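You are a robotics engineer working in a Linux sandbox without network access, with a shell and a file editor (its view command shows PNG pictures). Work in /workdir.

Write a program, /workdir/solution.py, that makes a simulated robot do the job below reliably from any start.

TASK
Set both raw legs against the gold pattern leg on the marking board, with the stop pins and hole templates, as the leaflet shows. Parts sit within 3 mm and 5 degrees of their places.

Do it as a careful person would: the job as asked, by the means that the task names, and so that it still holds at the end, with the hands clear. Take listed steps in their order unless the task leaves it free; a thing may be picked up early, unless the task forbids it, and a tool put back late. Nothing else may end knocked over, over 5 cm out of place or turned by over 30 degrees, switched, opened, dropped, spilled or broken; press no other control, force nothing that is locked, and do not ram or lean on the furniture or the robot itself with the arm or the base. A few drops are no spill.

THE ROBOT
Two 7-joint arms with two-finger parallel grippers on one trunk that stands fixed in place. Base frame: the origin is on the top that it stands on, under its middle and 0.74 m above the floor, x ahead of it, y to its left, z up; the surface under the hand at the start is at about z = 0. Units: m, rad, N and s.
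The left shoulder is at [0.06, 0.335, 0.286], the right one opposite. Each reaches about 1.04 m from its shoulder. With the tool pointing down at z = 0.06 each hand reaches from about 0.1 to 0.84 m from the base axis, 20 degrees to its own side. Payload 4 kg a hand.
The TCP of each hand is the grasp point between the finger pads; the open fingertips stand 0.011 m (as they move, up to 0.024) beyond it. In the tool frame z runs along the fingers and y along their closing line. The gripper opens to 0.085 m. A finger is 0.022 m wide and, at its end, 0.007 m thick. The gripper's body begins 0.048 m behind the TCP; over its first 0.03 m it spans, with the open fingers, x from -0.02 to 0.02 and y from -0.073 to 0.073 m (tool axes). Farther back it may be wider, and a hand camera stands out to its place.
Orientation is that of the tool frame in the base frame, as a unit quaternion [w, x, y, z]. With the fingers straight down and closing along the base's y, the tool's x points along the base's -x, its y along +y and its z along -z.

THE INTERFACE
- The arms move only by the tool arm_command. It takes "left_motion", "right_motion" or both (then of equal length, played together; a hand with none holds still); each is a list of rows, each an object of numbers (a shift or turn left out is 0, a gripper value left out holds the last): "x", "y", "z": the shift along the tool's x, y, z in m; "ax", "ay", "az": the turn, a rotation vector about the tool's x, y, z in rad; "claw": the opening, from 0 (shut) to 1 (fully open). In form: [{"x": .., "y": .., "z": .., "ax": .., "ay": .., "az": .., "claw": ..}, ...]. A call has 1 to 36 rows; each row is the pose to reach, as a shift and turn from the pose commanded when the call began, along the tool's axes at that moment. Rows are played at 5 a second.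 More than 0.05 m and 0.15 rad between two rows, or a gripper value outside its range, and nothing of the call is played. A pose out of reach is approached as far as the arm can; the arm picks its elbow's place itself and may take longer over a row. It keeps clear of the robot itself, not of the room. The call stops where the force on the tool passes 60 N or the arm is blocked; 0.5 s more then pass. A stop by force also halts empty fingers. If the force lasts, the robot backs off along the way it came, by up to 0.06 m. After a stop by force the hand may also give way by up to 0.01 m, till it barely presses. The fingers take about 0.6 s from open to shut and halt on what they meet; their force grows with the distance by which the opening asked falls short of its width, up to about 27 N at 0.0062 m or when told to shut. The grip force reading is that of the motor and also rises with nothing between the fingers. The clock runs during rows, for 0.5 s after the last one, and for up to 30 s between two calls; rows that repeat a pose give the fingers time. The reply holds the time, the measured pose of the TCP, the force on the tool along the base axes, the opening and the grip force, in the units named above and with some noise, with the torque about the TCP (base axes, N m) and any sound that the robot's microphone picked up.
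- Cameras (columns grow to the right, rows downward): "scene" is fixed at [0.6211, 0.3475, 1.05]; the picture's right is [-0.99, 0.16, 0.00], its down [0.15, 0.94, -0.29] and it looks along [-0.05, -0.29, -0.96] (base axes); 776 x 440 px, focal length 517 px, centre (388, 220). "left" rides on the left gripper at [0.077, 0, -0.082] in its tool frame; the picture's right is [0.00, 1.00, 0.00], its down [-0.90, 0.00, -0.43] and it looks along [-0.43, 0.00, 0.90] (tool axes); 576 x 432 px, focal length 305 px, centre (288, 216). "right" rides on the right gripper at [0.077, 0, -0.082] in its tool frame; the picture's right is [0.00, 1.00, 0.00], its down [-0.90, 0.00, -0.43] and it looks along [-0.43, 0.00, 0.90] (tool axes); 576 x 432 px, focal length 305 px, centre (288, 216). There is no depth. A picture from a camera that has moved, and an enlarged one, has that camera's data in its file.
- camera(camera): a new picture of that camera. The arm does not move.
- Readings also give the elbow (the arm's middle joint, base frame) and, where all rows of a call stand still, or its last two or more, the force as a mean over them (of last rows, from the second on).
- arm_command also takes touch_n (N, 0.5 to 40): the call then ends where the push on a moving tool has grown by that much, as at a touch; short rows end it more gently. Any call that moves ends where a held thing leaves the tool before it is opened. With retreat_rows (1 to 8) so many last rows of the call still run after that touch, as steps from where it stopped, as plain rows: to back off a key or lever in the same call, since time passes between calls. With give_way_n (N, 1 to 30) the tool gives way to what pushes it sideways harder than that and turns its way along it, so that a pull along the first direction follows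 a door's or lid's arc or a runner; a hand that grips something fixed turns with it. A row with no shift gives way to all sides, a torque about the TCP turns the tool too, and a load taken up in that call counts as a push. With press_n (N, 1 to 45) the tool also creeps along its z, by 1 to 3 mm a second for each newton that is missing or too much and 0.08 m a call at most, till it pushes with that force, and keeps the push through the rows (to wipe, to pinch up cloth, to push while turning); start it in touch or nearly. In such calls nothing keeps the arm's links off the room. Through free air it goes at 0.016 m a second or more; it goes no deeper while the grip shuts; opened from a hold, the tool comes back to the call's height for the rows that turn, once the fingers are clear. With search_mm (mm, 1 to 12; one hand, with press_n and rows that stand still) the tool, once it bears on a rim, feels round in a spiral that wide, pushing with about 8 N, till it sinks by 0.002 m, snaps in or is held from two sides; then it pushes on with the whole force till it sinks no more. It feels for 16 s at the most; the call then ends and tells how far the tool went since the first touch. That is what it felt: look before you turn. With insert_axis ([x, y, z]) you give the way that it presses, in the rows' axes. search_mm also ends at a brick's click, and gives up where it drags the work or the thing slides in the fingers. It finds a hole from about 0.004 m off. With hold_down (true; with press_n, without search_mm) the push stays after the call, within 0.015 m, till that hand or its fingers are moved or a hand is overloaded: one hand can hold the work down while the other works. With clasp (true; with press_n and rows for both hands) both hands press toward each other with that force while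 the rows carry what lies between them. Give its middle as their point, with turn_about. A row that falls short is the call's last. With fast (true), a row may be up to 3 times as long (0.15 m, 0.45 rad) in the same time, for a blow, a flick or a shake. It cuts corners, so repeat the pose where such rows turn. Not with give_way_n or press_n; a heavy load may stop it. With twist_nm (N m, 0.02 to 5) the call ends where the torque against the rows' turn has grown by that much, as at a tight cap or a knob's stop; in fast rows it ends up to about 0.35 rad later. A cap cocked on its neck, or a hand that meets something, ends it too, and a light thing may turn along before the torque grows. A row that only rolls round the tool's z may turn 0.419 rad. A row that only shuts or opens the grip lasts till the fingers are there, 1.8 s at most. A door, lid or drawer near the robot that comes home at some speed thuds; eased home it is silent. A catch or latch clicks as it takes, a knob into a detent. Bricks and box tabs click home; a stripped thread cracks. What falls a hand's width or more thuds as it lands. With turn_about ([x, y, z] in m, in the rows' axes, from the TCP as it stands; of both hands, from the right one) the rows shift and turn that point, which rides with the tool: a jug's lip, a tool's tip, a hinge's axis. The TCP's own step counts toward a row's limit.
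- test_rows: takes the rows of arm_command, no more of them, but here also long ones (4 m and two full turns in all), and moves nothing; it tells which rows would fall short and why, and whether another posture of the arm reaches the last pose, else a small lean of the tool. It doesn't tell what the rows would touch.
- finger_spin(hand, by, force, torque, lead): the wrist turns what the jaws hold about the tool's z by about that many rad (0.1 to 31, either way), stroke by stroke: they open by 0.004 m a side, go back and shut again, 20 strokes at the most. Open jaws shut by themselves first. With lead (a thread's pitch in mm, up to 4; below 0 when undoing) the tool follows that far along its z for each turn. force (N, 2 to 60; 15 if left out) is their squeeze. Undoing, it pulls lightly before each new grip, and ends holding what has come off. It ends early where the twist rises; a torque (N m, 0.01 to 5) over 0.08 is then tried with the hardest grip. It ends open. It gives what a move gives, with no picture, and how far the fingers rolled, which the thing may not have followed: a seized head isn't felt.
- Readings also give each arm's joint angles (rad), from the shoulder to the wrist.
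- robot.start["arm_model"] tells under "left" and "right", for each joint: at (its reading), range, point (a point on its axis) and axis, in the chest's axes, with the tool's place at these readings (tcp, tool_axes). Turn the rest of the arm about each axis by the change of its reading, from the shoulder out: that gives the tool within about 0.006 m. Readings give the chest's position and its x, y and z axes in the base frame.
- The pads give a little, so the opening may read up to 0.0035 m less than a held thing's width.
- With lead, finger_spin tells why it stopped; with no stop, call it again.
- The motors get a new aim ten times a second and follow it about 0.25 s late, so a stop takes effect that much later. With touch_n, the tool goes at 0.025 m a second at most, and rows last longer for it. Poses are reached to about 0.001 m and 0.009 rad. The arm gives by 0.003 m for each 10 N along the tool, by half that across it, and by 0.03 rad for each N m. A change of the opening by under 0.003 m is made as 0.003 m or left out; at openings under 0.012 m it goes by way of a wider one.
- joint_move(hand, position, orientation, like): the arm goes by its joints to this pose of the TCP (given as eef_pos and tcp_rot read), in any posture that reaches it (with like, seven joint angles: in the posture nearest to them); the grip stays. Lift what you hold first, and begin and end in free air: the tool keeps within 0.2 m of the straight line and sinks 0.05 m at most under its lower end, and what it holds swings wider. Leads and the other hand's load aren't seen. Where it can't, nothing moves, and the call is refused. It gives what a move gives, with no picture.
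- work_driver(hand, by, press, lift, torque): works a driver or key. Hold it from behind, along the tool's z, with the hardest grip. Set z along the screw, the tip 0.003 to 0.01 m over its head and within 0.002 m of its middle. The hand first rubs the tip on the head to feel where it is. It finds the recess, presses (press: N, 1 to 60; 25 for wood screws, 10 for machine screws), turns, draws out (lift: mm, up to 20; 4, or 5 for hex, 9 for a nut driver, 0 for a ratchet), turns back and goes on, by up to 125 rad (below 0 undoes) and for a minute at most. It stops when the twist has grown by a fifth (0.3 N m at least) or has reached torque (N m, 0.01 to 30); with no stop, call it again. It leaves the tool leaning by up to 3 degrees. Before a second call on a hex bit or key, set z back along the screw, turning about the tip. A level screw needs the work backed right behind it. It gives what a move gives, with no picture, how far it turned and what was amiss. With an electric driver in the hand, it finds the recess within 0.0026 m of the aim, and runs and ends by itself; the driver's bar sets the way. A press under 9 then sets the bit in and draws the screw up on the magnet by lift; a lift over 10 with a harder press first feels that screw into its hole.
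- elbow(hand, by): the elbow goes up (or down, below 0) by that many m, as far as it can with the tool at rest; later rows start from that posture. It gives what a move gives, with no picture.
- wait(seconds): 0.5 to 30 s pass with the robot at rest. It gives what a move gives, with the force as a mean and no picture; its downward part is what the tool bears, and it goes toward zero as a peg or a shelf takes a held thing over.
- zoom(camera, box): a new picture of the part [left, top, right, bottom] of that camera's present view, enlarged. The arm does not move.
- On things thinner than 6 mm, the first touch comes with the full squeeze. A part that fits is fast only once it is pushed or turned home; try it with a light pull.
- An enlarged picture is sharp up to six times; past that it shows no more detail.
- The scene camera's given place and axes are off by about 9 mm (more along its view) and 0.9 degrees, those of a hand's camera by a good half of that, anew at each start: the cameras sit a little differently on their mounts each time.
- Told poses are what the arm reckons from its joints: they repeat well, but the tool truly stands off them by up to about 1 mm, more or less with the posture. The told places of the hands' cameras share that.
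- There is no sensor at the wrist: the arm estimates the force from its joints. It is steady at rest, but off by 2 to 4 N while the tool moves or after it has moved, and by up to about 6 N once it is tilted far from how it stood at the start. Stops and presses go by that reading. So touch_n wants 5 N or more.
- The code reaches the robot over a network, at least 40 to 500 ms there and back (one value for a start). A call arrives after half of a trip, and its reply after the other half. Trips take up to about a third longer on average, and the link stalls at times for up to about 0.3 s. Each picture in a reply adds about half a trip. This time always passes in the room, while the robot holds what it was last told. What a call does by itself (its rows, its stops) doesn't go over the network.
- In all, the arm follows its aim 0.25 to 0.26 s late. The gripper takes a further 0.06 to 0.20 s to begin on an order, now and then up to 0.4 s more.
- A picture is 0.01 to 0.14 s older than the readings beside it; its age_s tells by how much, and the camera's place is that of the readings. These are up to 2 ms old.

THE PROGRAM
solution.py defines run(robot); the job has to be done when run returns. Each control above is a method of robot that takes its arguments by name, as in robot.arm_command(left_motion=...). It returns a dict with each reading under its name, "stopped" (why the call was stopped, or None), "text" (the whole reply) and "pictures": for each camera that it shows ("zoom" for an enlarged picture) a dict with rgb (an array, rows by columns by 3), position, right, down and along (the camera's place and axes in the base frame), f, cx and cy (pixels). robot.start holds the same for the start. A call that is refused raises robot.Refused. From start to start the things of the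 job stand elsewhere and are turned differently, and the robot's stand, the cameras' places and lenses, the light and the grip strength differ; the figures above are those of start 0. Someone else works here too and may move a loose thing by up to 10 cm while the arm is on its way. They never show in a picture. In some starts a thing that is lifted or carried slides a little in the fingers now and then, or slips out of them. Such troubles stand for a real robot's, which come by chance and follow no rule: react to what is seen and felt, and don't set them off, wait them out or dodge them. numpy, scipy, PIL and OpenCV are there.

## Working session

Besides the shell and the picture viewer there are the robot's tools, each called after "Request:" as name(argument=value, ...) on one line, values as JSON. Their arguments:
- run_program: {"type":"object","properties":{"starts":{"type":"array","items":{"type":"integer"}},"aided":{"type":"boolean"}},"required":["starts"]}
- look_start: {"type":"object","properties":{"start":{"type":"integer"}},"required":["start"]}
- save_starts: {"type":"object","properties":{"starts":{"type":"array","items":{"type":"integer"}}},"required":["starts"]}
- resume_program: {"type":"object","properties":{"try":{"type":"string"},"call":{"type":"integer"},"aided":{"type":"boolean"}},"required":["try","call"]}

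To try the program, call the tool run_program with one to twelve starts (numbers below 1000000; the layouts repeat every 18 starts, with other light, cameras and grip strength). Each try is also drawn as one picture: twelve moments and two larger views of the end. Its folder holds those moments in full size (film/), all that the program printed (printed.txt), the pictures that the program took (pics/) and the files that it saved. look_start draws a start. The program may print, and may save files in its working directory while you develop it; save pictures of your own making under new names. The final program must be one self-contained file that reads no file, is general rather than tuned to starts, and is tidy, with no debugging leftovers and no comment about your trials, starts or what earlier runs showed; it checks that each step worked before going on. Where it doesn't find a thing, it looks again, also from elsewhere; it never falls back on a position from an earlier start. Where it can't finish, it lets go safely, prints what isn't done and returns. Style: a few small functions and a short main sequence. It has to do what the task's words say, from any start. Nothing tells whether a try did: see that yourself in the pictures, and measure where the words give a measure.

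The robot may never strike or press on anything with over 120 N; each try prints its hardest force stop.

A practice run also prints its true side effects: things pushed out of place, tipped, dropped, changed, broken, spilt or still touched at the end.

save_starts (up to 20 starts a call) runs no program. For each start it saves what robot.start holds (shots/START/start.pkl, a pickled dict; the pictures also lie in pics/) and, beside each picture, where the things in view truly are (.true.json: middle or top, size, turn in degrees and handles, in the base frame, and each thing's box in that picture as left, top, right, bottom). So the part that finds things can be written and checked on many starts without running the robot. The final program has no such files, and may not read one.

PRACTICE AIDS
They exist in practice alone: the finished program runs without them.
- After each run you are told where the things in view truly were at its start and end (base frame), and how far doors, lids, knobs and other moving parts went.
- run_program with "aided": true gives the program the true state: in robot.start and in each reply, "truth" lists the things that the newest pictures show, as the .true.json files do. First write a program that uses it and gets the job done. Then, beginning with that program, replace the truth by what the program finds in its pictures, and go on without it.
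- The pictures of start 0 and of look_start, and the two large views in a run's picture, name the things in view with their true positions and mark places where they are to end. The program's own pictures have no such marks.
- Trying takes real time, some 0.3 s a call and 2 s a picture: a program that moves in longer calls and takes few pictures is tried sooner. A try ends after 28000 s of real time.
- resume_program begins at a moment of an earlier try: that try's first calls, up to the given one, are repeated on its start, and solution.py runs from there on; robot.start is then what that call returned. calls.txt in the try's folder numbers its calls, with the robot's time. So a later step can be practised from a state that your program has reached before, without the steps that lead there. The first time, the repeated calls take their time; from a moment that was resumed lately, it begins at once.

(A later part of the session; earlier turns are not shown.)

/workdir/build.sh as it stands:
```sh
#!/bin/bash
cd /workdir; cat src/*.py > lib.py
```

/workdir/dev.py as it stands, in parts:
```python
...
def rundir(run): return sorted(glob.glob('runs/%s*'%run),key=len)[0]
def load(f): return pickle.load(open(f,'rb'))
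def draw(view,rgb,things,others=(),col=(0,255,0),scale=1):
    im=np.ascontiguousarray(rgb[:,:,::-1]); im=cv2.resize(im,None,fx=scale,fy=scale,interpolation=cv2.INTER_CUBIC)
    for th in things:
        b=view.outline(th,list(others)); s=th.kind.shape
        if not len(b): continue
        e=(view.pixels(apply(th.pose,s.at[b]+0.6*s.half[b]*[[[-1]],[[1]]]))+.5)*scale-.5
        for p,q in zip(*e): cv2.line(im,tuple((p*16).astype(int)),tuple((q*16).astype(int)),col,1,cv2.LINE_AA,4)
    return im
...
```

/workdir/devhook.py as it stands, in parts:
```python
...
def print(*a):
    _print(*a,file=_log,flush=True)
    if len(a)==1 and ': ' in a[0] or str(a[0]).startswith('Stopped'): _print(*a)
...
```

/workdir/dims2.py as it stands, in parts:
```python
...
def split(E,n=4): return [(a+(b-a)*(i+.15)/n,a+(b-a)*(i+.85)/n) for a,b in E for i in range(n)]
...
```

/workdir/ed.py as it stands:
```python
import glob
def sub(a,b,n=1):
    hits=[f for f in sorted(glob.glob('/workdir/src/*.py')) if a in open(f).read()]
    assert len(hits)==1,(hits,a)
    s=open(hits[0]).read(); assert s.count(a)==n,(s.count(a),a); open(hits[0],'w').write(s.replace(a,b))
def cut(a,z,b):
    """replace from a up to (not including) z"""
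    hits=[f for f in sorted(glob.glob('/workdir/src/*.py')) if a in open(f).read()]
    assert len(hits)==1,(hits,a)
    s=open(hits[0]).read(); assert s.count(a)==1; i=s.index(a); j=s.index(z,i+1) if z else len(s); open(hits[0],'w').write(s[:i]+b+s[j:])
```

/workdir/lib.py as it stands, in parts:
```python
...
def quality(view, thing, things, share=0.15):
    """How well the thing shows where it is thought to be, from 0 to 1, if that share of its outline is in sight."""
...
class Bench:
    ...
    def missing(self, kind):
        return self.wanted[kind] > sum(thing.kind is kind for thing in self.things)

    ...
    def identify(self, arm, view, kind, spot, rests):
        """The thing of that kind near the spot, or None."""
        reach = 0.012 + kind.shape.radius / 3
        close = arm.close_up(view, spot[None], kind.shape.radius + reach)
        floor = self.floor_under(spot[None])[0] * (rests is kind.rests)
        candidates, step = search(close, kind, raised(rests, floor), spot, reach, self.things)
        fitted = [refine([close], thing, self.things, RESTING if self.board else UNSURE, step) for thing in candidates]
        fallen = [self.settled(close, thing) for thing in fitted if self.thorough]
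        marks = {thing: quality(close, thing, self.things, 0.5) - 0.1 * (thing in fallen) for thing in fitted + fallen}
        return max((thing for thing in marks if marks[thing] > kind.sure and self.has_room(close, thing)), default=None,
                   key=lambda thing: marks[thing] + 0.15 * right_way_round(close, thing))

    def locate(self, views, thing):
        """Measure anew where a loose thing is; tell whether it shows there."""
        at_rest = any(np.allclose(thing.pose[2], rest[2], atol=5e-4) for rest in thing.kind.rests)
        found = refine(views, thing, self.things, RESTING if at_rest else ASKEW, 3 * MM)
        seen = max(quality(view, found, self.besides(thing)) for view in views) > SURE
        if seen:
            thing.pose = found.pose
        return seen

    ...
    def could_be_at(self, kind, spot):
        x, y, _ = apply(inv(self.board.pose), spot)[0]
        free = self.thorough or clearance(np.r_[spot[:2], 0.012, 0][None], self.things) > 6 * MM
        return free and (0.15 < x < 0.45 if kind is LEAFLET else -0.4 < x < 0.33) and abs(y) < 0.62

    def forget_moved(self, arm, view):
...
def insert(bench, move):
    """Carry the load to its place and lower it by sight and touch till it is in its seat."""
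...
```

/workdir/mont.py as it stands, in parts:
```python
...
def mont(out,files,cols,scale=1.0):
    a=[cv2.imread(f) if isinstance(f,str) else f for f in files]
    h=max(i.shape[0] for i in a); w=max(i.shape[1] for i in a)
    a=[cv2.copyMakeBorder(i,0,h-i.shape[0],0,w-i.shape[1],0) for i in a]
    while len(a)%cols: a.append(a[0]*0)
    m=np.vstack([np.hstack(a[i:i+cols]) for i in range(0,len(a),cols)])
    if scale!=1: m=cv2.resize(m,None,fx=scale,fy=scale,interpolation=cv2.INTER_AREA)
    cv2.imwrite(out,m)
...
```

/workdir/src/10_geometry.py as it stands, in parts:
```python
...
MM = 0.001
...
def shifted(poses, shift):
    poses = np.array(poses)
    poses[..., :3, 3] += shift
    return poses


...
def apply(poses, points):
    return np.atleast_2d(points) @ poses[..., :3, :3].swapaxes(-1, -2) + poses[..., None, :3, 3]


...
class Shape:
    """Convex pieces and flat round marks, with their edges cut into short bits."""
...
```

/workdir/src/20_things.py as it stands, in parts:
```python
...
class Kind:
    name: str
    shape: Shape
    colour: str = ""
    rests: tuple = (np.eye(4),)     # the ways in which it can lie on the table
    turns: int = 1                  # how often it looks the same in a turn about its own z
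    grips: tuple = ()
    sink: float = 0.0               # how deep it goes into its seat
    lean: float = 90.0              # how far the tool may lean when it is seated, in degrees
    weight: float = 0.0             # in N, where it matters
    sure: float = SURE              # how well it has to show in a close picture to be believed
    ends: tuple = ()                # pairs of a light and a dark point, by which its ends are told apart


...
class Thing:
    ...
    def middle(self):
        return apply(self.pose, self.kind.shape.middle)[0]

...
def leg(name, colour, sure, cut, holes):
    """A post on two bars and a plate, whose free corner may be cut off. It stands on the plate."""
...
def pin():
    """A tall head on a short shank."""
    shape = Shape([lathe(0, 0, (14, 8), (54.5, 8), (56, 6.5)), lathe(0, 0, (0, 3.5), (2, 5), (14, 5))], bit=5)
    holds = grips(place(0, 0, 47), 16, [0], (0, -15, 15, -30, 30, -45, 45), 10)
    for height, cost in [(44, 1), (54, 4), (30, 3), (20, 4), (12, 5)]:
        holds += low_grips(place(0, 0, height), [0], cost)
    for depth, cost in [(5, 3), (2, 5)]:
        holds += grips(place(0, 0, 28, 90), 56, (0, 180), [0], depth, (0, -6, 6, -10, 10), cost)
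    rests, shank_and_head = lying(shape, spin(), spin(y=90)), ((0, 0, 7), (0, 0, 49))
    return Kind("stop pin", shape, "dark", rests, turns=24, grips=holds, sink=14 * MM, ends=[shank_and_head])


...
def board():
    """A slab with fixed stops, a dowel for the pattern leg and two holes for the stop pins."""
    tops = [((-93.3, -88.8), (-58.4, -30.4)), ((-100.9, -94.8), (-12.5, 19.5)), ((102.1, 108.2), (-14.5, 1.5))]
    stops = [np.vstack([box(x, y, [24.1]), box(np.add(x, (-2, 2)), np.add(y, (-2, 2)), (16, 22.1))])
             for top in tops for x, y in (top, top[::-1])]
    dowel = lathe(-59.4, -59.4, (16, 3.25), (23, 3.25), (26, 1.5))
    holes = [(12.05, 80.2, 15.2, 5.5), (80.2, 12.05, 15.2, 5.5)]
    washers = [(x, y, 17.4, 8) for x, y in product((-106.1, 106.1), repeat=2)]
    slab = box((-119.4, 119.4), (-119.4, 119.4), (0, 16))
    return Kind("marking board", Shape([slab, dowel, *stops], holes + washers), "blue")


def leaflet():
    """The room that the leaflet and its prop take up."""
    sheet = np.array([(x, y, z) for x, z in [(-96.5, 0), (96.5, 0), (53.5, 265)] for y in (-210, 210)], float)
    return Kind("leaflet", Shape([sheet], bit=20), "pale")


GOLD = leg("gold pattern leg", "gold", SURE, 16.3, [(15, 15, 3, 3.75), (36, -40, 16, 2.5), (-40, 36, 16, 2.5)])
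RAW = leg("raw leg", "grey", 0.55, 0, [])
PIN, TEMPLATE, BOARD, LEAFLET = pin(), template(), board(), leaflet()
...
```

```bash
cd /workdir && cat > frep.py <<'EOF'
import pickle,sys,collections,numpy as np
tag=sys.argv[1]
D={}
for k in '01': D.update(pickle.load(open('f_%s_%s.pk'%(tag,k),'rb')))
SURE={'gold pattern leg':.45,'raw leg':.55,'stop pin':.45,'hole template':.68,'leaflet':.45}
def rep(kind,share,sure=None,exw=0,pen=.1,firsts=False,show=False,post=0):
    c=collections.Counter(); sure=sure or SURE[kind]; bad=[]
    for key,(k,F) in D.items():
        if k!=kind or key[0]=='031_start80': continue
        if firsts: F=[f for f in F if not 5<=f['i']<8]
        ok=[f for f in F if f['share']>=share and f['room'] and f['q']-pen*f['fallen']>sure and f['post']>=post]
        if not ok: c['none']+=1; continue
        m=max(f['ex'] for f in ok)
        f=max(ok,key=lambda f:f['q']-pen*f['fallen']+.15*f['rw']+exw*f['ex']/m)
        r='true' if f['err']<(.03 if kind=='leaflet' else .011) else 'false'; c[r]+=1
        if r=='false': bad.append((key,{a:round(float(f[a]),2) for a in ('q','share','post','ex','fallen','i')},int(f['err']*1000)))
    print('%-17s share %.2f sure %.2f exw %.1f firsts %d post %.1f'%(kind,share,sure,exw,firsts,post),dict(sorted(c.items())))
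    if show:
        for b in bad: print('    ',b)
if __name__=='__main__':
  for kind in SURE:
    if kind=='pin block': continue
    rep(kind,.5,firsts=True); rep(kind,.5,show=True)
    for sh in (.35,.6,.7,.8): rep(kind,sh)
    for e in (.2,.5): rep(kind,.5,exw=e)
EOF
python3 frep.py a
```

```text
gold pattern leg  share 0.50 sure 0.45 exw 0.0 firsts 1 post 0.0 {'none': 4, 'true': 49}
gold pattern leg  share 0.50 sure 0.45 exw 0.0 firsts 0 post 0.0 {'none': 4, 'true': 49}
gold pattern leg  share 0.35 sure 0.45 exw 0.0 firsts 0 post 0.0 {'none': 4, 'true': 49}
gold pattern leg  share 0.60 sure 0.45 exw 0.0 firsts 0 post 0.0 {'none': 5, 'true': 48}
gold pattern leg  share 0.70 sure 0.45 exw 0.0 firsts 0 post 0.0 {'none': 7, 'true': 46}
gold pattern leg  share 0.80 sure 0.45 exw 0.0 firsts 0 post 0.0 {'none': 10, 'true': 43}
gold pattern leg  share 0.50 sure 0.45 exw 0.2 firsts 0 post 0.0 {'none': 4, 'true': 49}
gold pattern leg  share 0.50 sure 0.45 exw 0.5 firsts 0 post 0.0 {'none': 4, 'true': 49}
raw leg           share 0.50 sure 0.55 exw 0.0 firsts 1 post 0.0 {'false': 2, 'none': 97, 'true': 102}
raw leg           share 0.50 sure 0.55 exw 0.0 firsts 0 post 0.0 {'false': 3, 'none': 93, 'true': 105}
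     (('028_start36', 54), {'q': 0.6, 'share': 0.51, 'post': 0.31, 'ex': 0.34, 'fallen': 0.0, 'i': 4.0}, 68)
     (('032_start87', 111), {'q': 0.59, 'share': 0.82, 'post': 0.69, 'ex': 0.55, 'fallen': 0.0, 'i': 4.0}, 281)
     (('032_start90', 105), {'q': 0.72, 'share': 0.59, 'post': 0.45, 'ex': 0.53, 'fallen': 0.0, 'i': 7.0}, 16)
raw leg           share 0.35 sure 0.55 exw 0.0 firsts 0 post 0.0 {'false': 6, 'none': 88, 'true': 107}
raw leg           share 0.60 sure 0.55 exw 0.0 firsts 0 post 0.0 {'false': 1, 'none': 99, 'true': 101}
raw leg           share 0.70 sure 0.55 exw 0.0 firsts 0 post 0.0 {'false': 1, 'none': 106, 'true': 94}
raw leg           share 0.80 sure 0.55 exw 0.0 firsts 0 post 0.0 {'false': 1, 'none': 112, 'true': 88}
raw leg           share 0.50 sure 0.55 exw 0.2 firsts 0 post 0.0 {'false': 3, 'none': 93, 'true': 105}
raw leg           share 0.50 sure 0.55 exw 0.5 firsts 0 post 0.0 {'false': 3, 'none': 93, 'true': 105}
stop pin          share 0.50 sure 0.45 exw 0.0 firsts 1 post 0.0 {'false': 15, 'none': 446, 'true': 83}
stop pin          share 0.50 sure 0.45 exw 0.0 firsts 0 post 0.0 {'false': 16, 'none': 445, 'true': 83}
     (('028_start51', 24), {'q': 0.45, 'share': 0.85, 'post': 1.0, 'ex': 0.12, 'fallen': 0.0, 'i': 0.0}, 36)
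     (('029_start56', 41), {'q': 0.58, 'share': 0.6, 'post': 0.76, 'ex': 0.06, 'fallen': 0.0, 'i': 3.0}, 35)
     (('032_start92', 45), {'q': 0.57, 'share': 0.6, 'post': 0.76, 'ex': 0.06, 'fallen': 0.0, 'i': 3.0}, 37)
     (('028_start40', 21), {'q': 0.55, 'share': 0.58, 'post': 0.73, 'ex': 0.1, 'fallen': 0.0, 'i': 4.0}, 35)
     (('028_start42', 23), {'q': 0.47, 'share': 0.5, 'post': 0.63, 'ex': 0.06, 'fallen': 0.0, 'i': 4.0}, 34)
     (('028_start47', 26), {'q': 0.47, 'share': 0.53, 'post': 0.74, 'ex': 0.07, 'fallen': 0.0, 'i': 3.0}, 356)
     (('028_start47', 27), {'q': 0.52, 'share': 0.59, 'post': 0.74, 'ex': 0.09, 'fallen': 0.0, 'i': 3.0}, 37)
     (('028_start52', 14), {'q': 0.51, 'share': 0.82, 'post': 1.0, 'ex': 0.12, 'fallen': 0.0, 'i': 1.0}, 36)
     (('029_start55', 51), {'q': 0.53, 'share': 1.0, 'post': 1.0, 'ex': 0.11, 'fallen': 0.0, 'i': 1.0}, 30)
     (('029_start57', 45), {'q': 0.48, 'share': 1.0, 'post': 1.0, 'ex': 0.1, 'fallen': 0.0, 'i': 5.0}, 25)
     (('029_start61', 18), {'q': 0.51, 'share': 1.0, 'post': 1.0, 'ex': 0.06, 'fallen': 0.0, 'i': 10.0}, 328)
     (('029_start61', 19), {'q': 0.49, 'share': 1.0, 'post': 1.0, 'ex': 0.06, 'fallen': 0.0, 'i': 0.0}, 315)
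     (('029_start61', 27), {'q': 0.52, 'share': 1.0, 'post': 1.0, 'ex': 0.07, 'fallen': 0.0, 'i': 3.0}, 332)
     (('029_start61', 58), {'q': 0.53, 'share': 1.0, 'post': 1.0, 'ex': 0.1, 'fallen': 0.0, 'i': 1.0}, 26)
     (('032_start86', 19), {'q': 0.53, 'share': 1.0, 'post': 1.0, 'ex': 0.06, 'fallen': 0.0, 'i': 2.0}, 366)
     (('032_start86', 20), {'q': 0.51, 'share': 0.78, 'post': 0.9, 'ex': 0.07, 'fallen': 0.0, 'i': 3.0}, 359)
stop pin          share 0.35 sure 0.45 exw 0.0 firsts 0 post 0.0 {'false': 21, 'none': 439, 'true': 84}
stop pin          share 0.60 sure 0.45 exw 0.0 firsts 0 post 0.0 {'false': 12, 'none': 449, 'true': 83}
stop pin          share 0.70 sure 0.45 exw 0.0 firsts 0 post 0.0 {'false': 10, 'none': 449, 'true': 85}
stop pin          share 0.80 sure 0.45 exw 0.0 firsts 0 post 0.0 {'false': 10, 'none': 451, 'true': 83}
stop pin          share 0.50 sure 0.45 exw 0.2 firsts 0 post 0.0 {'false': 16, 'none': 445, 'true': 83}
stop pin          share 0.50 sure 0.45 exw 0.5 firsts 0 post 0.0 {'false': 14, 'none': 445, 'true': 85}
hole template     share 0.50 sure 0.68 exw 0.0 firsts 1 post 0.0 {'none': 11, 'true': 123}
hole template     share 0.50 sure 0.68 exw 0.0 firsts 0 post 0.0 {'none': 11, 'true': 123}
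hole template     share 0.35 sure 0.68 exw 0.0 firsts 0 post 0.0 {'none': 11, 'true': 123}
hole template     share 0.60 sure 0.68 exw 0.0 firsts 0 post 0.0 {'none': 13, 'true': 121}
hole template     share 0.70 sure 0.68 exw 0.0 firsts 0 post 0.0 {'none': 13, 'true': 121}
hole template     share 0.80 sure 0.68 exw 0.0 firsts 0 post 0.0 {'none': 15, 'true': 119}
hole template     share 0.50 sure 0.68 exw 0.2 firsts 0 post 0.0 {'none': 11, 'true': 123}
hole template     share 0.50 sure 0.68 exw 0.5 firsts 0 post 0.0 {'none': 11, 'true': 123}
leaflet           share 0.50 sure 0.45 exw 0.0 firsts 1 post 0.0 {'none': 6, 'true': 34}
leaflet           share 0.50 sure 0.45 exw 0.0 firsts 0 post 0.0 {'none': 6, 'true': 34}
leaflet           share 0.35 sure 0.45 exw 0.0 firsts 0 post 0.0 {'none': 3, 'true': 37}
leaflet           share 0.60 sure 0.45 exw 0.0 firsts 0 post 0.0 {'none': 33, 'true': 7}
leaflet           share 0.70 sure 0.45 exw 0.0 firsts 0 post 0.0 {'false': 1, 'none': 36, 'true': 3}
leaflet           share 0.80 sure 0.45 exw 0.0 firsts 0 post 0.0 {'none': 40}
leaflet           share 0.50 sure 0.45 exw 0.2 firsts 0 post 0.0 {'none': 6, 'true': 34}
leaflet           share 0.50 sure 0.45 exw 0.5 firsts 0 post 0.0 {'none': 6, 'true': 34}
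```

```bash
cd /workdir && grep -n -B2 -A8 "sight" idev.py | head -60; sed -n 212,242p src/40_vision.py
```

```text
3-def variant(name):
4-    src=_i.getsource(lib.search)
5:    if name=='sight':
6-        src=src.replace("at = shifted(at, (spot - apply(at, shape.balance)[0]) * (1, 1, 0))","c=apply(at, shape.balance)[0]; at = shifted(at, spot + (view.eye-spot)*(c[2]-spot[2])/(view.eye[2]-spot[2]) - c)")
7-    d=dict(vars(lib)); exec(src,d); return d['search']
8:V={n:variant(n) for n in ('old','sight')}
9-class Arm0:
10-    def __init__(s,v): s.v=v
11-    def close_up(s,*a): return s.v
12-out=[]
13-for d in sorted(glob.glob('runs/02[678]_*'))[int(sys.argv[1])::2]:
14-    run=os.path.basename(d)
15-    for l in open(d+'/log.txt'):
16-        m=re.match(r' +identify (.*?) \[([^\]]*)\] p(\d+)/(\d+)',l)
    shape = kind.shape
    step = max(shape.radius / 25, reach / 12)
    grid = box(*[np.arange(-reach, reach + MM / 10, step)] * 2, [0])
    edges, colour = edge_maps(view, max(step * view.scale(spot), 1)), view.colour(kind.colour)
    firsts, seconds = {}, {}
    for rest in rests:
        yaws = 360 / (kind.turns if rest[2, 2] > 0.9 else 1)
        for yaw in np.arange(0, yaws, np.degrees(2 * step / shape.radius)):
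            at = spin(z=yaw) @ rest
            at = shifted(at, (spot - apply(at, shape.balance)[0]) * (1, 1, 0))
            bits = view.outline(Thing(kind, at), things)
            if len(bits) < 12:
                continue
            length = norm(shape.half[bits], axis=1).cumsum()
            bits = bits[np.searchsorted(length, np.linspace(0, length[-1], 90))]
            points = apply(at, shape.at[bits])
            along = view.pixels(apply(at, shape.at[bits] + shape.half[bits])) - view.pixels(points)
            way = (np.arctan2(along[:, 1], along[:, 0]) * 8 / np.pi + 4).round().astype(int) % 8
            u, v = view.pixels(points + grid[:, None]).round().clip(0, view.size - 1).astype(int).transpose(2, 0, 1)
            inner = sample(colour, view.pixels(apply(at, shape.inner[bits[::2]]) + grid[:, None]))
            score = edges[way, v, u].mean(1) + 0.3 * inner.mean(1)
            elsewhere = score - (norm(grid - grid[score.argmax()], axis=1) < 3 * step)
            for found, marks in [(firsts, score), (seconds, elsewhere)]:
                found[Thing(kind, shifted(at, grid[marks.argmax()]))] = marks.max()
    best = nlargest(5, firsts, firsts.get) + nlargest(3, seconds, seconds.get)
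    turned = [thing.moved(pose(thing.middle) @ spin(z=180) @ pose(-thing.middle)) for thing in best[:3]]
    return best + turned + [Thing(kind, thing.pose @ spin(z=180)) for thing in best[:3] if kind is TEMPLATE], step


def rough_fit(scene, spread, things):
    """Like fit, but by a search for each thing in its picture, which finds it from farther off."""
```

```bash
cd /workdir && cat > /tmp/e3.py <<'EOF'
import sys; sys.path.insert(0,'/workdir')
from ed import *
sub('''            at = shifted(at, (spot - apply(at, shape.balance)[0]) * (1, 1, 0))
''','''            balance, sight = apply(at, shape.balance)[0], view.eye - spot
            at = shifted(at, spot + sight * (balance - spot)[2] / sight[2] - balance)
''')
EOF
python3 /tmp/e3.py && ./build.sh && (OMP_NUM_THREADS=1 timeout 560 python3 idev3.py 0 b pin > f0.txt 2>&1 & OMP_NUM_THREADS=1 timeout 560 python3 idev3.py 1 b pin > f1.txt 2>&1; wait); cat f0.txt f1.txt; python3 - <<'EOF'
import sys; sys.argv=['','b']
from frep import *
rep('stop pin',.5); rep('stop pin',.6,show=True); rep('stop pin',.7); rep('stop pin',.6,sure=.5);rep('stop pin',.6,sure=.54)
EOF
```

```text
stop pin          share 0.50 sure 0.45 exw 0.0 firsts 0 post 0.0 {'false': 13, 'none': 440, 'true': 91}
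stop pin          share 0.60 sure 0.45 exw 0.0 firsts 0 post 0.0 {'false': 10, 'none': 443, 'true': 91}
     (('028_start51', 24), {'q': 0.45, 'share': 0.85, 'post': 1.0, 'ex': 0.12, 'fallen': 0.0, 'i': 0.0}, 36)
     (('029_start56', 41), {'q': 0.58, 'share': 0.6, 'post': 0.76, 'ex': 0.06, 'fallen': 0.0, 'i': 3.0}, 35)
     (('032_start92', 45), {'q': 0.57, 'share': 0.6, 'post': 0.76, 'ex': 0.06, 'fallen': 0.0, 'i': 3.0}, 37)
     (('028_start40', 21), {'q': 0.48, 'share': 0.8, 'post': 0.6, 'ex': 0.11, 'fallen': 0.0, 'i': 2.0}, 26)
     (('028_start52', 14), {'q': 0.51, 'share': 0.82, 'post': 1.0, 'ex': 0.12, 'fallen': 0.0, 'i': 4.0}, 36)
     (('029_start61', 18), {'q': 0.52, 'share': 1.0, 'post': 1.0, 'ex': 0.06, 'fallen': 0.0, 'i': 9.0}, 328)
     (('029_start61', 19), {'q': 0.49, 'share': 1.0, 'post': 1.0, 'ex': 0.06, 'fallen': 0.0, 'i': 9.0}, 315)
     (('029_start61', 27), {'q': 0.49, 'share': 1.0, 'post': 1.0, 'ex': 0.07, 'fallen': 0.0, 'i': 10.0}, 332)
     (('032_start86', 19), {'q': 0.53, 'share': 1.0, 'post': 1.0, 'ex': 0.06, 'fallen': 0.0, 'i': 1.0}, 366)
     (('032_start86', 20), {'q': 0.49, 'share': 1.0, 'post': 1.0, 'ex': 0.06, 'fallen': 0.0, 'i': 6.0}, 350)
stop pin          share 0.70 sure 0.45 exw 0.0 firsts 0 post 0.0 {'false': 8, 'none': 443, 'true': 93}
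stop pin          share 0.60 sure 0.50 exw 0.0 firsts 0 post 0.0 {'false': 6, 'none': 447, 'true': 91}
stop pin          share 0.60 sure 0.54 exw 0.0 firsts 0 post 0.0 {'false': 2, 'none': 450, 'true': 92}
```

```bash
cd /workdir && grep -h -i "seat" runs/032_start84/log.txt | head -8; grep -h "locate" runs/032_start84/log.txt | head -5; cat devhook.py | head -90
```

```text
SEAT gold pattern leg YES [ 0.3  0.  -0.2] mm [-0.   0.1  0.4] deg p82:0 p83:0.85
SEAT left raw leg YES [ 0.3 -0.6  0.1] mm [ 0.1 -0.1 -0.1] deg p95:0 p96:0.79
SEAT far raw leg YES [ 0.3 -0.3 -1.2] mm [ 0.2 -0.   0.4] deg p108:0 p109:0.88
SEAT left stop pin YES [-0.3 -0.2  0. ] mm [1.1 0.1 3. ] deg p121:0 p122:0.65
SEAT far stop pin YES [ 0.1 -0.1  0.3] mm [-0.   0.1  1. ] deg p134:0 p135:0.64
SEAT near hole template YES [ 0.2 -0.2 -1.2] mm [-1.4 -0.2 -1.7] deg p147:0 p148:0.94
SEAT gold pattern leg YES [ 0.2 -0.1  0.2] mm [-0.1  0.2 -0.3] deg p156:0 p157:0.82
SEAT left raw leg YES [ 0.4 -0.3 -2.1] mm [-0.1  0.  -0.4] deg p156:0 p158:0.83
    locate ok pin block [ 280.7 -229.5   11. ] yaw 91.0 tilt 0.0 [-0.8  2.3 -0. ] mm [-0.   0.   0.6] deg p28:0.85 
    locate ok hole template [ 363.6 -354.9   11. ] yaw 124.8 tilt 0.0 [0.7 2.3 0. ] mm [ 0.  -0.   0.1] deg p28:0.88 [TRUE err [ 3.  2. -0.] y124 t0]
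    locate ok pin block [ 280.5 -233.9   11. ] yaw 91.0 tilt 0.0 [-0.2 -4.3 -0. ] mm [-0.  0.  0.] deg p38:0.88 
    locate ok hole template [ 362.1 -358.8   11. ] yaw 124.9 tilt 0.0 [-1.5 -3.9 -0. ] mm [0.  0.  0.1] deg p38:0.85 [TRUE err [ 1. -2. -0.] y124 t0]
    locate ok raw leg [479.6 198.5  88.9] yaw -110.6 tilt 0.0 [-0.6 -0.4 -0. ] mm [-0.  -0.  -0.1] deg p41:0.69 [TRUE err [-1. -1. -0.] y-111 t0]


# ==== DEV
import pickle as _pk, time as _time, traceback as _tb
np.set_printoptions(precision=3,suppress=True,linewidth=200)
_log=open("log.txt","w") if __name__!="solution" else None
_print=print
def print(*a):
    _print(*a,file=_log,flush=True)
    if len(a)==1 and ': ' in a[0] or str(a[0]).startswith('Stopped'): _print(*a)
_n=[0]; _G=[0]; _B=[]; _calls=[0]
_hv=hand_in_view
def hand_in_view(g): _G[0]=g; return _hv(g)
_vi=View.__init__
def _init(self,picture,mount,wood,hand):
    _vi(self,picture,mount,wood,hand); _n[0]+=1; self.n=_n[0]; self.rgb=picture['rgb']; _calls[0]+=1
    cv2.imwrite('p%03d.jpg'%self.n,picture['rgb'][:,:,::-1],[1,95])
    b=_B[0]
    _pk.dump(dict(pic={k:v for k,v in picture.items() if k!='rgb'},mount=mount,wood=wood,tool=hand.pose,gap=_G[0],truth=_T[0],things=[(t.kind.name,t.pose) for t in b.things],
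      load=[(a.load.kind.name,a.tool@a.load.pose) for a in b.arms if a.load]),open('p%03d.pk'%self.n,'wb'))
View.__init__=_init
_bi=Bench.__init__
_T=[None]
class _Rob:
    def __init__(s,r): s.r=r
    def __getattr__(s,n):
        f=getattr(s.r,n)
        if n not in ('camera','zoom'): return f
        def g(**k):
            r=f(**k); _T[0]=r.get('truth') or _T[0]; return r
        return g
def _binit(self,robot): _bi(self,_Rob(robot)); _B.append(self)
def _tru(th):
    T=_T[0]; T=T.get('things',[]) if isinstance(T,dict) else T
    c=[t for t in T or [] if t['name']==th.kind.name and 'centre' in t]
    if not c: return ''
    t=min(c,key=lambda t:norm(t['centre']-th.middle)); e=(th.middle-t['centre'])*1000
    return '[%s err %s y%.0f t%.0f]'%('TRUE' if norm(e)<9 else 'FALSE',e.round(0),t.get('yaw',0),t.get('tilt',0))
Bench.__init__=_binit
def _desc(th):
    p=th.pose; return '%s %s yaw %.1f tilt %.1f'%(th.kind.name,(th.middle*1000).round(1),np.degrees(np.arctan2(p[1,0],p[0,0])),np.degrees(np.arccos(min(1,p[2,2]))))
def _d(a,b,m):
    return '%s mm %s deg'%(((apply(b,m)-apply(a,m))[0]*1000).round(1),np.degrees(turn_of(b@inv(a))).round(1))
_q=quality; _Q=[]; _FITS=[]
def quality(view,thing,things,*a):
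    q=_q(view,thing,things,*a); _Q.append((q,view.n,thing)); _FITS.append((view.n,thing.kind.name,thing.pose.copy(),q)); return q
def _qs(): return ' '.join('p%d:%.2f'%(n,max(q for q,m,_ in _Q if m==n)) for n in sorted({m for _,m,_ in _Q}))
def _wrap(owner,name,after,before=None):
    f=getattr(owner,name) if owner else globals()[name]
    def g(*a,**k):
        _Q.clear(); t=_time.process_time(); s=before(*a) if before else None
        try: r=f(*a,**k)
        except Trouble as e: print('  !!',name,e,_qs()); raise
        after(r,s,_time.process_time()-t,*a,**k); return r
    if owner: setattr(owner,name,g)
    else: globals()[name]=g
def _ident(r,s,t,self,arm,view,kind,spot,rests):
    b=max(_Q,key=lambda e:e[0]) if _Q else None
    print('    identify',kind.name,(spot*1000).round(),'p%d/%d'%(view.n,_n[0]),'OK '+_desc(r)+_tru(r) if r else 'no',np.round(sorted([e[0] for e in _Q])[::-1][:4],2))
_wrap(Bench,'identify',_ident)
_wrap(Bench,'locate',lambda r,s,t,self,views,th: print('    locate','ok' if r else 'LOST',_desc(th),_d(s,th.pose,th.kind.shape.middle),_qs(),_tru(th)),lambda self,v,th:th.pose.copy())
_wrap(Bench,'travel',lambda r,s,t,self,arm,*g: print('  travel',arm.side,(arm.tool[:3,3]*1000).round(),'tilt %.0f'%np.degrees(np.arccos(min(1,-arm.tool[2,2]))),'elbow %.0f'%(1000*norm(arm.elbow-posture(arm.shoulder,arm.tool[None])[1][0])),'j',np.round(arm.last[arm.side+'_joint angles'],1),'t',arm.last['time'],'call',_calls[0],'cpu %.1f'%t))
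_wrap(Bench,'calibrate',lambda r,s,t,self,arm,h: print("calib",arm.side,(arm.mount[:3,3]*1000).round(1),(turn_of(arm.mount)*1000).round(1),_desc(self.board),'wood',arm.wood.round(2)))
_rd=Arm.read
def _read(self,reply): self.last=reply; return _rd(self,reply)
Arm.read=_read
def _call(self,control,**a):
    try: reply=control(**a)
    except self.robot.Refused as e: print('    REFUSED',e); return False
    was=self.tool; _calls[0]+=1; self.read(reply); s=self.side; self.parked=False
    if 'like' in a:
        d=difference(pose(a['position'],Rotation.from_quat(np.roll(a['orientation'],-1)).as_rotvec()),self.tool); dj=np.abs(np.subtract(a['like'],reply[s+'_joint angles'])).max()
        if d[0]>0.006 or d[1]>0.04 or dj>0.3: print('      SWING off #%d'%_calls[0],np.round(d,3),np.round(a['like'],2),reply[s+'_joint angles'])
    if s+'_motion' in a:
        r=a[s+'_motion'][-1]; aim=was@pose([r.get(k,0) for k in 'xyz'],[r.get(k,0) for k in ('ax','ay','az')]); d=difference(aim,self.tool)
        if not reply['stopped'] and (d[0]>0.006 or d[1]>0.04): print('      SHORT #%d'%_calls[0],np.round(d,3),'j',reply[s+'_joint angles'],'model',posture(self.shoulder,aim[None])[0][0].round(2),reply['text'][:200].replace('\n',' '))
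    if reply['stopped'] or 'touch_n' in a or 'press_n' in a or 'claw' in a.get(s+'_motion',[{}])[0]:
        print('      #%d'%_calls[0],(self.tool[:3,3]*1000).round(1),'F',reply[s+'_force'],'gap %.1f'%(self.gap*1000),'STOP '+reply['stopped'] if reply['stopped'] else '')
    for l in reply['text'].split('\n'):
        if 'sound' in l.lower() or 'heard' in l.lower(): print('      SOUND',l)
    return not reply['stopped']
Arm.call=_call
def _ch(r,s,t,bench,step):
    m,direct=r,r.step; tl=lambda T:round(np.degrees(np.arccos(min(1,-T[2,2]))))
    print('CHOOSE',step.name,'direct' if direct else 'detour to %s'%_desc(Thing(step.kind,m.goal)),m.arm.side,_desc(m.thing),'cost %.1f tilt %d/%d w%d'%(m.cost,tl(m.thing.pose@m.grip.pose),tl(m.goal@m.grip.pose),m.grip.width*1000),'cpu %.1f'%t)
_wrap(None,'choose',_ch)
_wrap(None,'take',lambda *a:None); _wrap(None,'lift',lambda r,s,t,b,m: print('    lifted',(m.arm.tool[:3,3]*1000).round(1),'drag %.0f'%(1000*norm((m.thing.middle-s))),'F',m.arm.last[m.arm.side+'_force']),lambda b,m:m.thing.middle); _wrap(None,'insert',lambda *a:None)
def _si(r,s,t,bench,arm,goal):
    now=arm.tool@arm.load.pose
    print('    sight load' if r else '    sight FAILED',_d(arm.tool@s,now,np.zeros(3)),'to go',_d(now,goal,np.zeros(3)),_qs(),_tru(Thing(arm.load.kind,now)))
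```

```bash
cd /workdir && python3 - <<'EOF'
import glob,re,numpy as np,collections
S=collections.defaultdict(list); Lc=collections.defaultdict(list)
for d in sorted(glob.glob('runs/02[89]_*')+glob.glob('runs/032_*')):
    for l in open(d+'/log.txt'):
        qs=[float(x) for x in re.findall(r'p\d+:([\d.]+)',l)]
        m=re.match(r' *SEAT (.*?) (YES|NO|no)',l)
        if m and qs: S[m[1].split()[-1] if 'gold' not in m[1] else 'gold',m[2]].append(qs[-1])
        m=re.match(r' *locate (ok|LOST) (.*?) \[',l)
        if m and qs and ('TRUE' in l or 'FALSE' in l): Lc[m[2],m[1],'TRUE' if 'TRUE' in l else 'FALSE'].append(max(qs))
for k in sorted(S): print('seat',k,len(S[k]),np.round(np.percentile(S[k],[0,1,5,20,50,100]),2))
for k in sorted(Lc): print('loc',k,len(Lc[k]),np.round(np.percentile(Lc[k],[0,1,5,20,50,100]),2))
EOF
```

```text
seat ('gold', 'NO') 11 [0.   0.01 0.05 0.14 0.2  0.59]
seat ('gold', 'YES') 174 [0.7  0.71 0.75 0.8  0.84 0.95]
seat ('leg', 'NO') 5 [0.   0.   0.   0.   0.06 0.16]
seat ('leg', 'YES') 300 [0.62 0.69 0.74 0.79 0.83 0.92]
seat ('pin', 'NO') 18 [0.   0.   0.   0.   0.02 0.7 ]
seat ('pin', 'YES') 260 [0.5  0.59 0.6  0.64 0.67 0.81]
seat ('template', 'NO') 3 [0.   0.   0.02 0.08 0.19 0.93]
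seat ('template', 'YES') 161 [0.84 0.86 0.88 0.91 0.93 0.96]
loc ('gold pattern leg', 'LOST', 'FALSE') 5 [0.   0.   0.   0.   0.   0.04]
loc ('gold pattern leg', 'LOST', 'TRUE') 2 [0.19 0.19 0.2  0.22 0.27 0.35]
loc ('gold pattern leg', 'ok', 'TRUE') 191 [0.51 0.61 0.68 0.76 0.82 0.94]
loc ('hole template', 'LOST', 'FALSE') 2 [0. 0. 0. 0. 0. 0.]
loc ('hole template', 'ok', 'TRUE') 728 [0.5  0.7  0.75 0.8  0.86 0.94]
loc ('leaflet', 'ok', 'TRUE') 4 [0.46 0.46 0.48 0.53 0.75 0.94]
loc ('pin block', 'LOST', 'FALSE') 1 [0.25 0.25 0.25 0.25 0.25 0.25]
loc ('pin block', 'LOST', 'TRUE') 7 [0.26 0.26 0.28 0.33 0.39 0.44]
loc ('pin block', 'ok', 'FALSE') 4 [0.47 0.47 0.47 0.48 0.53 0.67]
loc ('pin block', 'ok', 'TRUE') 220 [0.56 0.61 0.67 0.75 0.82 0.93]
loc ('raw leg', 'LOST', 'FALSE') 12 [0.   0.   0.   0.01 0.04 0.2 ]
loc ('raw leg', 'LOST', 'TRUE') 1 [0.45 0.45 0.45 0.45 0.45 0.45]
loc ('raw leg', 'ok', 'FALSE') 4 [0.46 0.46 0.46 0.47 0.48 0.51]
loc ('raw leg', 'ok', 'TRUE') 333 [0.49 0.59 0.67 0.72 0.8  0.9 ]
loc ('stop pin', 'LOST', 'FALSE') 21 [0.   0.   0.01 0.03 0.14 0.45]
loc ('stop pin', 'ok', 'FALSE') 2 [0.48 0.48 0.48 0.49 0.5  0.51]
loc ('stop pin', 'ok', 'TRUE') 490 [0.54 0.6  0.64 0.7  0.77 0.9 ]
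```

```bash
cd /workdir && python3 - <<'EOF'
import glob,re,numpy as np,collections
S=collections.defaultdict(list)
for d in sorted(glob.glob('runs/02[89]_*')+glob.glob('runs/032_*')):
    k=None
    for l in open(d+'/log.txt'):
        m=re.match('CHOOSE (.*?) (direct|detour)',l)
        if m: k=m[1].split()[-1] if 'gold' not in m[1] else 'gold'
        qs=[float(x) for x in re.findall(r'p\d+:([\d.]+)',l)]
        m=re.match(r' *sight (load|FAILED)',l)
        if m and qs: S[k,m[1]].append(qs[-1])
for k in sorted(S): print(k,len(S[k]),np.round(np.percentile(S[k],[0,1,5,20,50,100]),2))
EOF
grep -h "identify marking board" runs/02[89]*/log.txt runs/032*/log.txt | sed 's/.*tilt [0-9.]*//' | sort | head -8; grep -h "identify pin block" runs/02[89]*/log.txt runs/032*/log.txt | grep OK | sed 's/.*tilt [0-9.]*//' | sed 's/\[\(TRUE\|FALSE\)[^]]*\][^]]*\]/\1/' | sort -k2 | head -12
```

```text
('gold', 'FAILED') 4 [0.   0.   0.02 0.08 0.3  0.54]
('gold', 'load') 107 [0.52 0.83 0.84 0.86 0.88 0.94]
('leg', 'FAILED') 5 [0.04 0.05 0.07 0.17 0.25 0.44]
('leg', 'load') 217 [0.47 0.49 0.65 0.8  0.86 0.93]
('pin', 'load') 211 [0.55 0.56 0.63 0.65 0.69 0.83]
('template', 'load') 238 [0.68 0.8  0.81 0.84 0.88 0.97]
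 [0.63 0.63 0.48 0.48]
 [0.66 0.66 0.46 0.46]
 [0.67 0.66 0.48 0.48]
 [0.71 0.71 0.46 0.46]
 [0.74 0.74 0.5  0.5 ]
 [0.75 0.75 0.53 0.53]
 [0.75 0.75 0.54 0.54]
 [0.75 0.75 0.54 0.54]
 [0.54 0.53 0.53 0.53]
 [0.54 0.54 0.54 0.54]
 [0.56 0.56 0.56 0.56]
 [0.6 0.6 0.6 0.6]
 [0.61 0.61 0.61 0.61]
 [0.63 0.63 0.62 0.62]
 [0.63 0.63 0.62 0.62]
 [0.63 0.63 0.63 0.63]
 [0.63 0.63 0.63 0.63]
 [0.64 0.64 0.64 0.64]
 [0.65 0.65 0.65 0.36]
 [0.65 0.65 0.65 0.65]
```

```bash
cd /workdir && python3 - <<'EOF'
import glob,re,numpy as np,collections
S={'hole template':.70,'raw leg':.57,'stop pin':.56}
for d in sorted(glob.glob('runs/02[89]_*')+glob.glob('runs/032_*')):
    for l in open(d+'/log.txt'):
        qs=re.findall(r'p\d+:[\d.]+',l)
        m=re.match(r' *locate (ok) (.*?) \[',l)
        if m and qs and m[2] in S and max(float(q.split(':')[1]) for q in qs)<S[m[2]]: print(d[5:],m[2],qs,l[l.rfind('deg'):].split('[',1)[-1].strip()[:40])
EOF
```

```text
028_start36 hole template ['p49:0.50'] TRUE err [-1.  3. -0.] y-106 t0]
028_start36 hole template ['p88:0.55'] TRUE err [ 0. -3. -0.] y71 t0]
028_start36 raw leg ['p106:0.38', 'p107:0.54'] TRUE err [-1. -1. -0.] y-127 t0]
028_start36 raw leg ['p108:0.33', 'p109:0.49'] TRUE err [-1. -1. -0.] y-127 t0]
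028_start42 hole template ['p148:0.56'] TRUE err [ 4.  1. -0.] y-13 t90]
028_start52 stop pin ['p64:0.54'] TRUE err [ 0. -4. -0.] y-77 t90]
029_start54 raw leg ['p149:0.55'] TRUE err [ 0. -1. -0.] y-165 t90]
029_start61 stop pin ['p20:0.48'] FALSE err [305.  88.  -0.] y111 t0]
029_start70 hole template ['p35:0.66'] TRUE err [ 1. -1. -0.] y44 t0]
029_start70 stop pin ['p91:0.54'] TRUE err [-1.  3. -0.] y-77 t90]
032_start80 hole template ['p37:0.68'] TRUE err [ 2. -1. -0.] y58 t0]
032_start85 raw leg ['p96:0.47', 'p97:0.35'] FALSE err [ 260. -128.  -41.] y-123 t0]
032_start85 raw leg ['p98:0.46', 'p99:0.35'] FALSE err [ 260. -128.  -41.] y-123 t0]
032_start86 stop pin ['p21:0.51'] FALSE err [326. 140.   0.] y119 t0]
032_start87 hole template ['p290:0.60'] TRUE err [-0.  1. -0.] y-112 t0]
032_start89 stop pin ['p19:0.54'] TRUE err [ 3.  2. -0.] y-123 t90]
032_start90 hole template ['p173:0.64'] TRUE err [-0.  2.  0.] y-106 t0]
032_start92 raw leg ['p81:0.51', 'p82:0.48'] FALSE err [-14.   5.  -0.] y74 t0]
032_start92 raw leg ['p83:0.48', 'p84:0.48'] FALSE err [-14.   5.  -0.] y74 t0]
```

```bash
cd /workdir && cat > /tmp/e4.py <<'EOF'
import sys; sys.path.insert(0,'/workdir')
from ed import *
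sub('''    sure: float = SURE              # how well it has to show in a close picture to be believed
''','''    sure: float = SURE              # how well it has to show in a close picture to be believed
    share: float = 0.65             # how much of its outline has to be in sight for that
''')
sub('''rests, turns=24, grips=holds, sink=14 * MM, ends=[shank_and_head])''','''rests, turns=24, grips=holds, sink=14 * MM, sure=0.52,
                ends=[shank_and_head])''')
sub('''leg("raw leg", "grey", 0.55, 0, [])''','''leg("raw leg", "grey", 0.52, 0, [])''')
sub('''Shape([sheet], bit=20), "pale")''','''Shape([sheet], bit=20), "pale", share=0.35)''')
sub('''holes + washers), "blue")''','''holes + washers), "blue", share=0.5)''')
sub('''        marks = {thing: quality(close, thing, self.things, 0.5) - 0.1 * (thing in fallen) for thing in fitted + fallen}
''','''        marks = {thing: quality(close, thing, self.things, kind.share) - 0.1 * (thing in fallen)
                 for thing in fitted + fallen}
''')
sub('''for view in views) > SURE
''','''for view in views) > thing.kind.sure
''')
sub('''        return free and (0.15 < x < 0.45 if kind is LEAFLET else -0.4 < x < 0.33) and abs(y) < 0.62
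''','''        low, high = (0.15, 0.45) if kind is LEAFLET else (-0.4, 0.15 if self.missing(LEAFLET) else 0.33)
        return free and low < x < high and abs(y) < 0.62
''')
EOF
python3 /tmp/e4.py && ./build.sh && (OMP_NUM_THREADS=1 python3 idev3.py 0 c leg templ leaflet block > f0.txt 2>&1 & OMP_NUM_THREADS=1 python3 idev3.py 1 c leg templ leaflet block > f1.txt 2>&1; wait); cat f0.txt f1.txt
```

```text
(no output)
```

```bash
cd /workdir && python3 - <<'EOF'
import sys; sys.argv=['','c']
from frep import *
rep('gold pattern leg',.5); rep('gold pattern leg',.65,show=True)
rep('raw leg',.5); rep('raw leg',.65); rep('raw leg',.65,sure=.52,show=True)
rep('hole template',.5); rep('hole template',.65,show=True)
rep('leaflet',.35,show=True)
SURE['pin block']=.45
rep('pin block',.5);rep('pin block',.65)
EOF
grep -h "identify" runs/02[89]*/log.txt runs/032*/log.txt | grep " OK " | python3 -c "
import sys,re
print(sum(1 for l in sys.stdin))"
```

```text
gold pattern leg  share 0.50 sure 0.45 exw 0.0 firsts 0 post 0.0 {'none': 4, 'true': 49}
gold pattern leg  share 0.65 sure 0.45 exw 0.0 firsts 0 post 0.0 {'none': 6, 'true': 47}
raw leg           share 0.50 sure 0.55 exw 0.0 firsts 0 post 0.0 {'false': 3, 'none': 93, 'true': 105}
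raw leg           share 0.65 sure 0.55 exw 0.0 firsts 0 post 0.0 {'false': 2, 'none': 101, 'true': 98}
raw leg           share 0.65 sure 0.52 exw 0.0 firsts 0 post 0.0 {'false': 2, 'none': 101, 'true': 98}
     (('028_start36', 128), {'q': 0.65, 'share': 0.66, 'post': 0.58, 'ex': 0.59, 'fallen': 0.0, 'i': 7.0}, 16)
     (('032_start87', 111), {'q': 0.62, 'share': 0.79, 'post': 1.0, 'ex': 0.45, 'fallen': 0.0, 'i': 2.0}, 238)
hole template     share 0.50 sure 0.68 exw 0.0 firsts 0 post 0.0 {'none': 11, 'true': 123}
hole template     share 0.65 sure 0.68 exw 0.0 firsts 0 post 0.0 {'none': 13, 'true': 121}
leaflet           share 0.35 sure 0.45 exw 0.0 firsts 0 post 0.0 {'none': 3, 'true': 37}
pin block         share 0.50 sure 0.45 exw 0.0 firsts 0 post 0.0 {'false': 17, 'none': 153, 'true': 19}
pin block         share 0.65 sure 0.45 exw 0.0 firsts 0 post 0.0 {'false': 14, 'none': 156, 'true': 19}
477
```

```bash
cd /workdir && cat > frep2.py <<'EOF'
import pickle,sys,collections,numpy as np
D={}
for tag in 'bc':
    for k in '01': D.update(pickle.load(open('f_%s_%s.pk'%(tag,k),'rb')))
SURE={'gold pattern leg':.45,'raw leg':.52,'stop pin':.52,'hole template':.68,'leaflet':.45}
def rep(kind,score,sure,veto=0,show=False):
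    c=collections.Counter(); bad=[]
    for key,(k,F) in D.items():
        if k!=kind or key[0]=='031_start80': continue
        ok=[f for f in F if f['room'] and score(f)-.1*f['fallen']>sure]
        f=max(ok,key=lambda f:score(f)-.1*f['fallen']+.15*f['rw'],default=None)
        if not f or f['share']<veto: c['none']+=1; continue
        r='true' if f['err']<(.03 if kind=='leaflet' else .011) else 'false'; c[r]+=1
        if r=='false': bad.append('%s/%d q%.2f s%.2f'%(key[0][9:],key[1],f['q'],f['share']))
    return '%d/%d '%(c['true'],c['false'])+(str(bad) if show else '')
for name,score,veto in [('hard .5',lambda f:f['q']*(f['share']>=.5),0),('hard .65',lambda f:f['q']*(f['share']>=.65),0),('veto',lambda f:f['q']*(f['share']>=.5),.65),
   ('soft .65',lambda f:f['q']*min(1,f['share']/.65),0),('soft .75',lambda f:f['q']*min(1,f['share']/.75),0),('sqrt .8',lambda f:f['q']*min(1,f['share']/.8)**.5*(f['share']>.35),0),('soft .7',lambda f:f['q']*min(1,f['share']/.7),0)]:
    print(name,[ (k,rep(k,score,s,veto,k in ('raw leg',))) for k,s in SURE.items()])
EOF
python3 frep2.py
```

```text
hard .5 [('gold pattern leg', '49/0 '), ('raw leg', "105/5 ['36/54 q0.53 s0.54', '36/128 q0.65 s0.66', '87/111 q0.62 s0.79', '55/15 q0.54 s0.65', '90/105 q0.74 s0.59']"), ('stop pin', '92/7 '), ('hole template', '123/0 '), ('leaflet', '34/2 ')]
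hard .65 [('gold pattern leg', '47/0 '), ('raw leg', "98/2 ['36/128 q0.65 s0.66', '87/111 q0.62 s0.79']"), ('stop pin', '94/3 '), ('hole template', '121/0 '), ('leaflet', '3/1 ')]
veto [('gold pattern leg', '46/0 '), ('raw leg', "98/2 ['36/128 q0.65 s0.66', '87/111 q0.62 s0.79']"), ('stop pin', '91/3 '), ('hole template', '121/0 '), ('leaflet', '3/0 ')]
soft .65 [('gold pattern leg', '49/0 '), ('raw leg', "106/4 ['36/128 q0.65 s0.66', '87/111 q0.62 s0.79', '55/15 q0.54 s0.65', '90/105 q0.74 s0.59']"), ('stop pin', '94/5 '), ('hole template', '122/0 '), ('leaflet', '37/0 ')]
soft .75 [('gold pattern leg', '49/0 '), ('raw leg', "104/3 ['36/128 q0.65 s0.66', '87/111 q0.62 s0.79', '90/105 q0.74 s0.59']"), ('stop pin', '95/3 '), ('hole template', '121/0 '), ('leaflet', '37/0 ')]
sqrt .8 [('gold pattern leg', '49/0 '), ('raw leg', "107/4 ['36/54 q0.70 s0.46', '36/128 q0.65 s0.66', '87/111 q0.62 s0.79', '90/105 q0.74 s0.59']"), ('stop pin', '97/3 '), ('hole template', '123/0 '), ('leaflet', '37/0 ')]
soft .7 [('gold pattern leg', '49/0 '), ('raw leg', "105/3 ['36/128 q0.65 s0.66', '87/111 q0.62 s0.79', '90/105 q0.74 s0.59']"), ('stop pin', '96/3 '), ('hole template', '121/0 '), ('leaflet', '37/0 ')]
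```

```bash
cd /workdir && cat > /tmp/v2.py <<'EOF'
import sys; sys.path.insert(0,'/workdir')
from idev2 import *
D={}
for k in '01': D.update(pickle.load(open('f_c_%s.pk'%k,'rb')))
ims=[]
for run,n in [('028_start36',128),('032_start90',105),('032_start87',111),('029_start55',15)]:
    v,th=rec(run,n); F=D[run,n][1]; f=max([f for f in F if f['room']],key=lambda f:f['q']*min(1,f['share']/.7)-.1*f['fallen'])
    x=Thing(RAW,f['pose']); T=[t for t in load('%s/p%03d.pk'%(rundir(run),n))['truth'] if t['name']=='raw leg']
    print(run,n,x.middle.round(3),[(np.round(t['centre'],3),t.get('yaw'),t.get('tilt')) for t in T],sorted([(round(f['q'],2),int(f['err']*1000),bool(f['room'])) for f in F])[::-1][:6])
    ims.append(txt(cv2.resize(draw(v,v.rgb,[x],th),(640,480)),'%s p%d'%(run,n)))
mont('v/a.png',ims,2)
EOF
OMP_NUM_THREADS=1 python3 /tmp/v2.py
```

```text
028_start36 128 [0.591 0.049 0.105] [(array([0.607, 0.05 , 0.105]), 0.0, 0), (array([0.514, 0.262, 0.089]), -93.0, 0)] [(np.float64(0.77), 1, False), (np.float64(0.76), 1, False), (np.float64(0.72), 1, False), (np.float64(0.72), 1, False), (np.float64(0.65), 16, True), (np.float64(0.29), 35, True)]
032_start90 105 [0.591 0.05  0.105] [(array([0.607, 0.051, 0.105]), 0.0, 0), (array([0.494, 0.253, 0.089]), -168.0, 0)] [(np.float64(0.74), 16, True), (np.float64(0.74), 1, False), (np.float64(0.73), 1, False), (np.float64(0.73), 1, False), (np.float64(0.72), 1, False), (np.float64(0.35), 30, True)]
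032_start87 111 [ 0.547 -0.078  0.089] [(array([ 0.317, -0.14 ,  0.093]), 85.0, 52), (array([0.418, 0.194, 0.089]), 72.0, 0)] [(np.float64(0.62), 238, True), (np.float64(0.59), 281, True), (np.float64(0.56), 235, True), (np.float64(0.56), 235, True), (np.float64(0.52), 233, True), (np.float64(0.52), 233, True)]
029_start55 15 [0.57  0.062 0.089] [(array([0.274, 0.261, 0.089]), 173.0, 0), (array([0.427, 0.309, 0.089]), 174.0, 0)] [(np.float64(0.73), 241, True), (np.float64(0.54), 285, True), (np.float64(0.51), 292, False), (np.float64(0.46), 308, False), (np.float64(0.12), 297, True), (np.float64(0.11), 301, True)]
```

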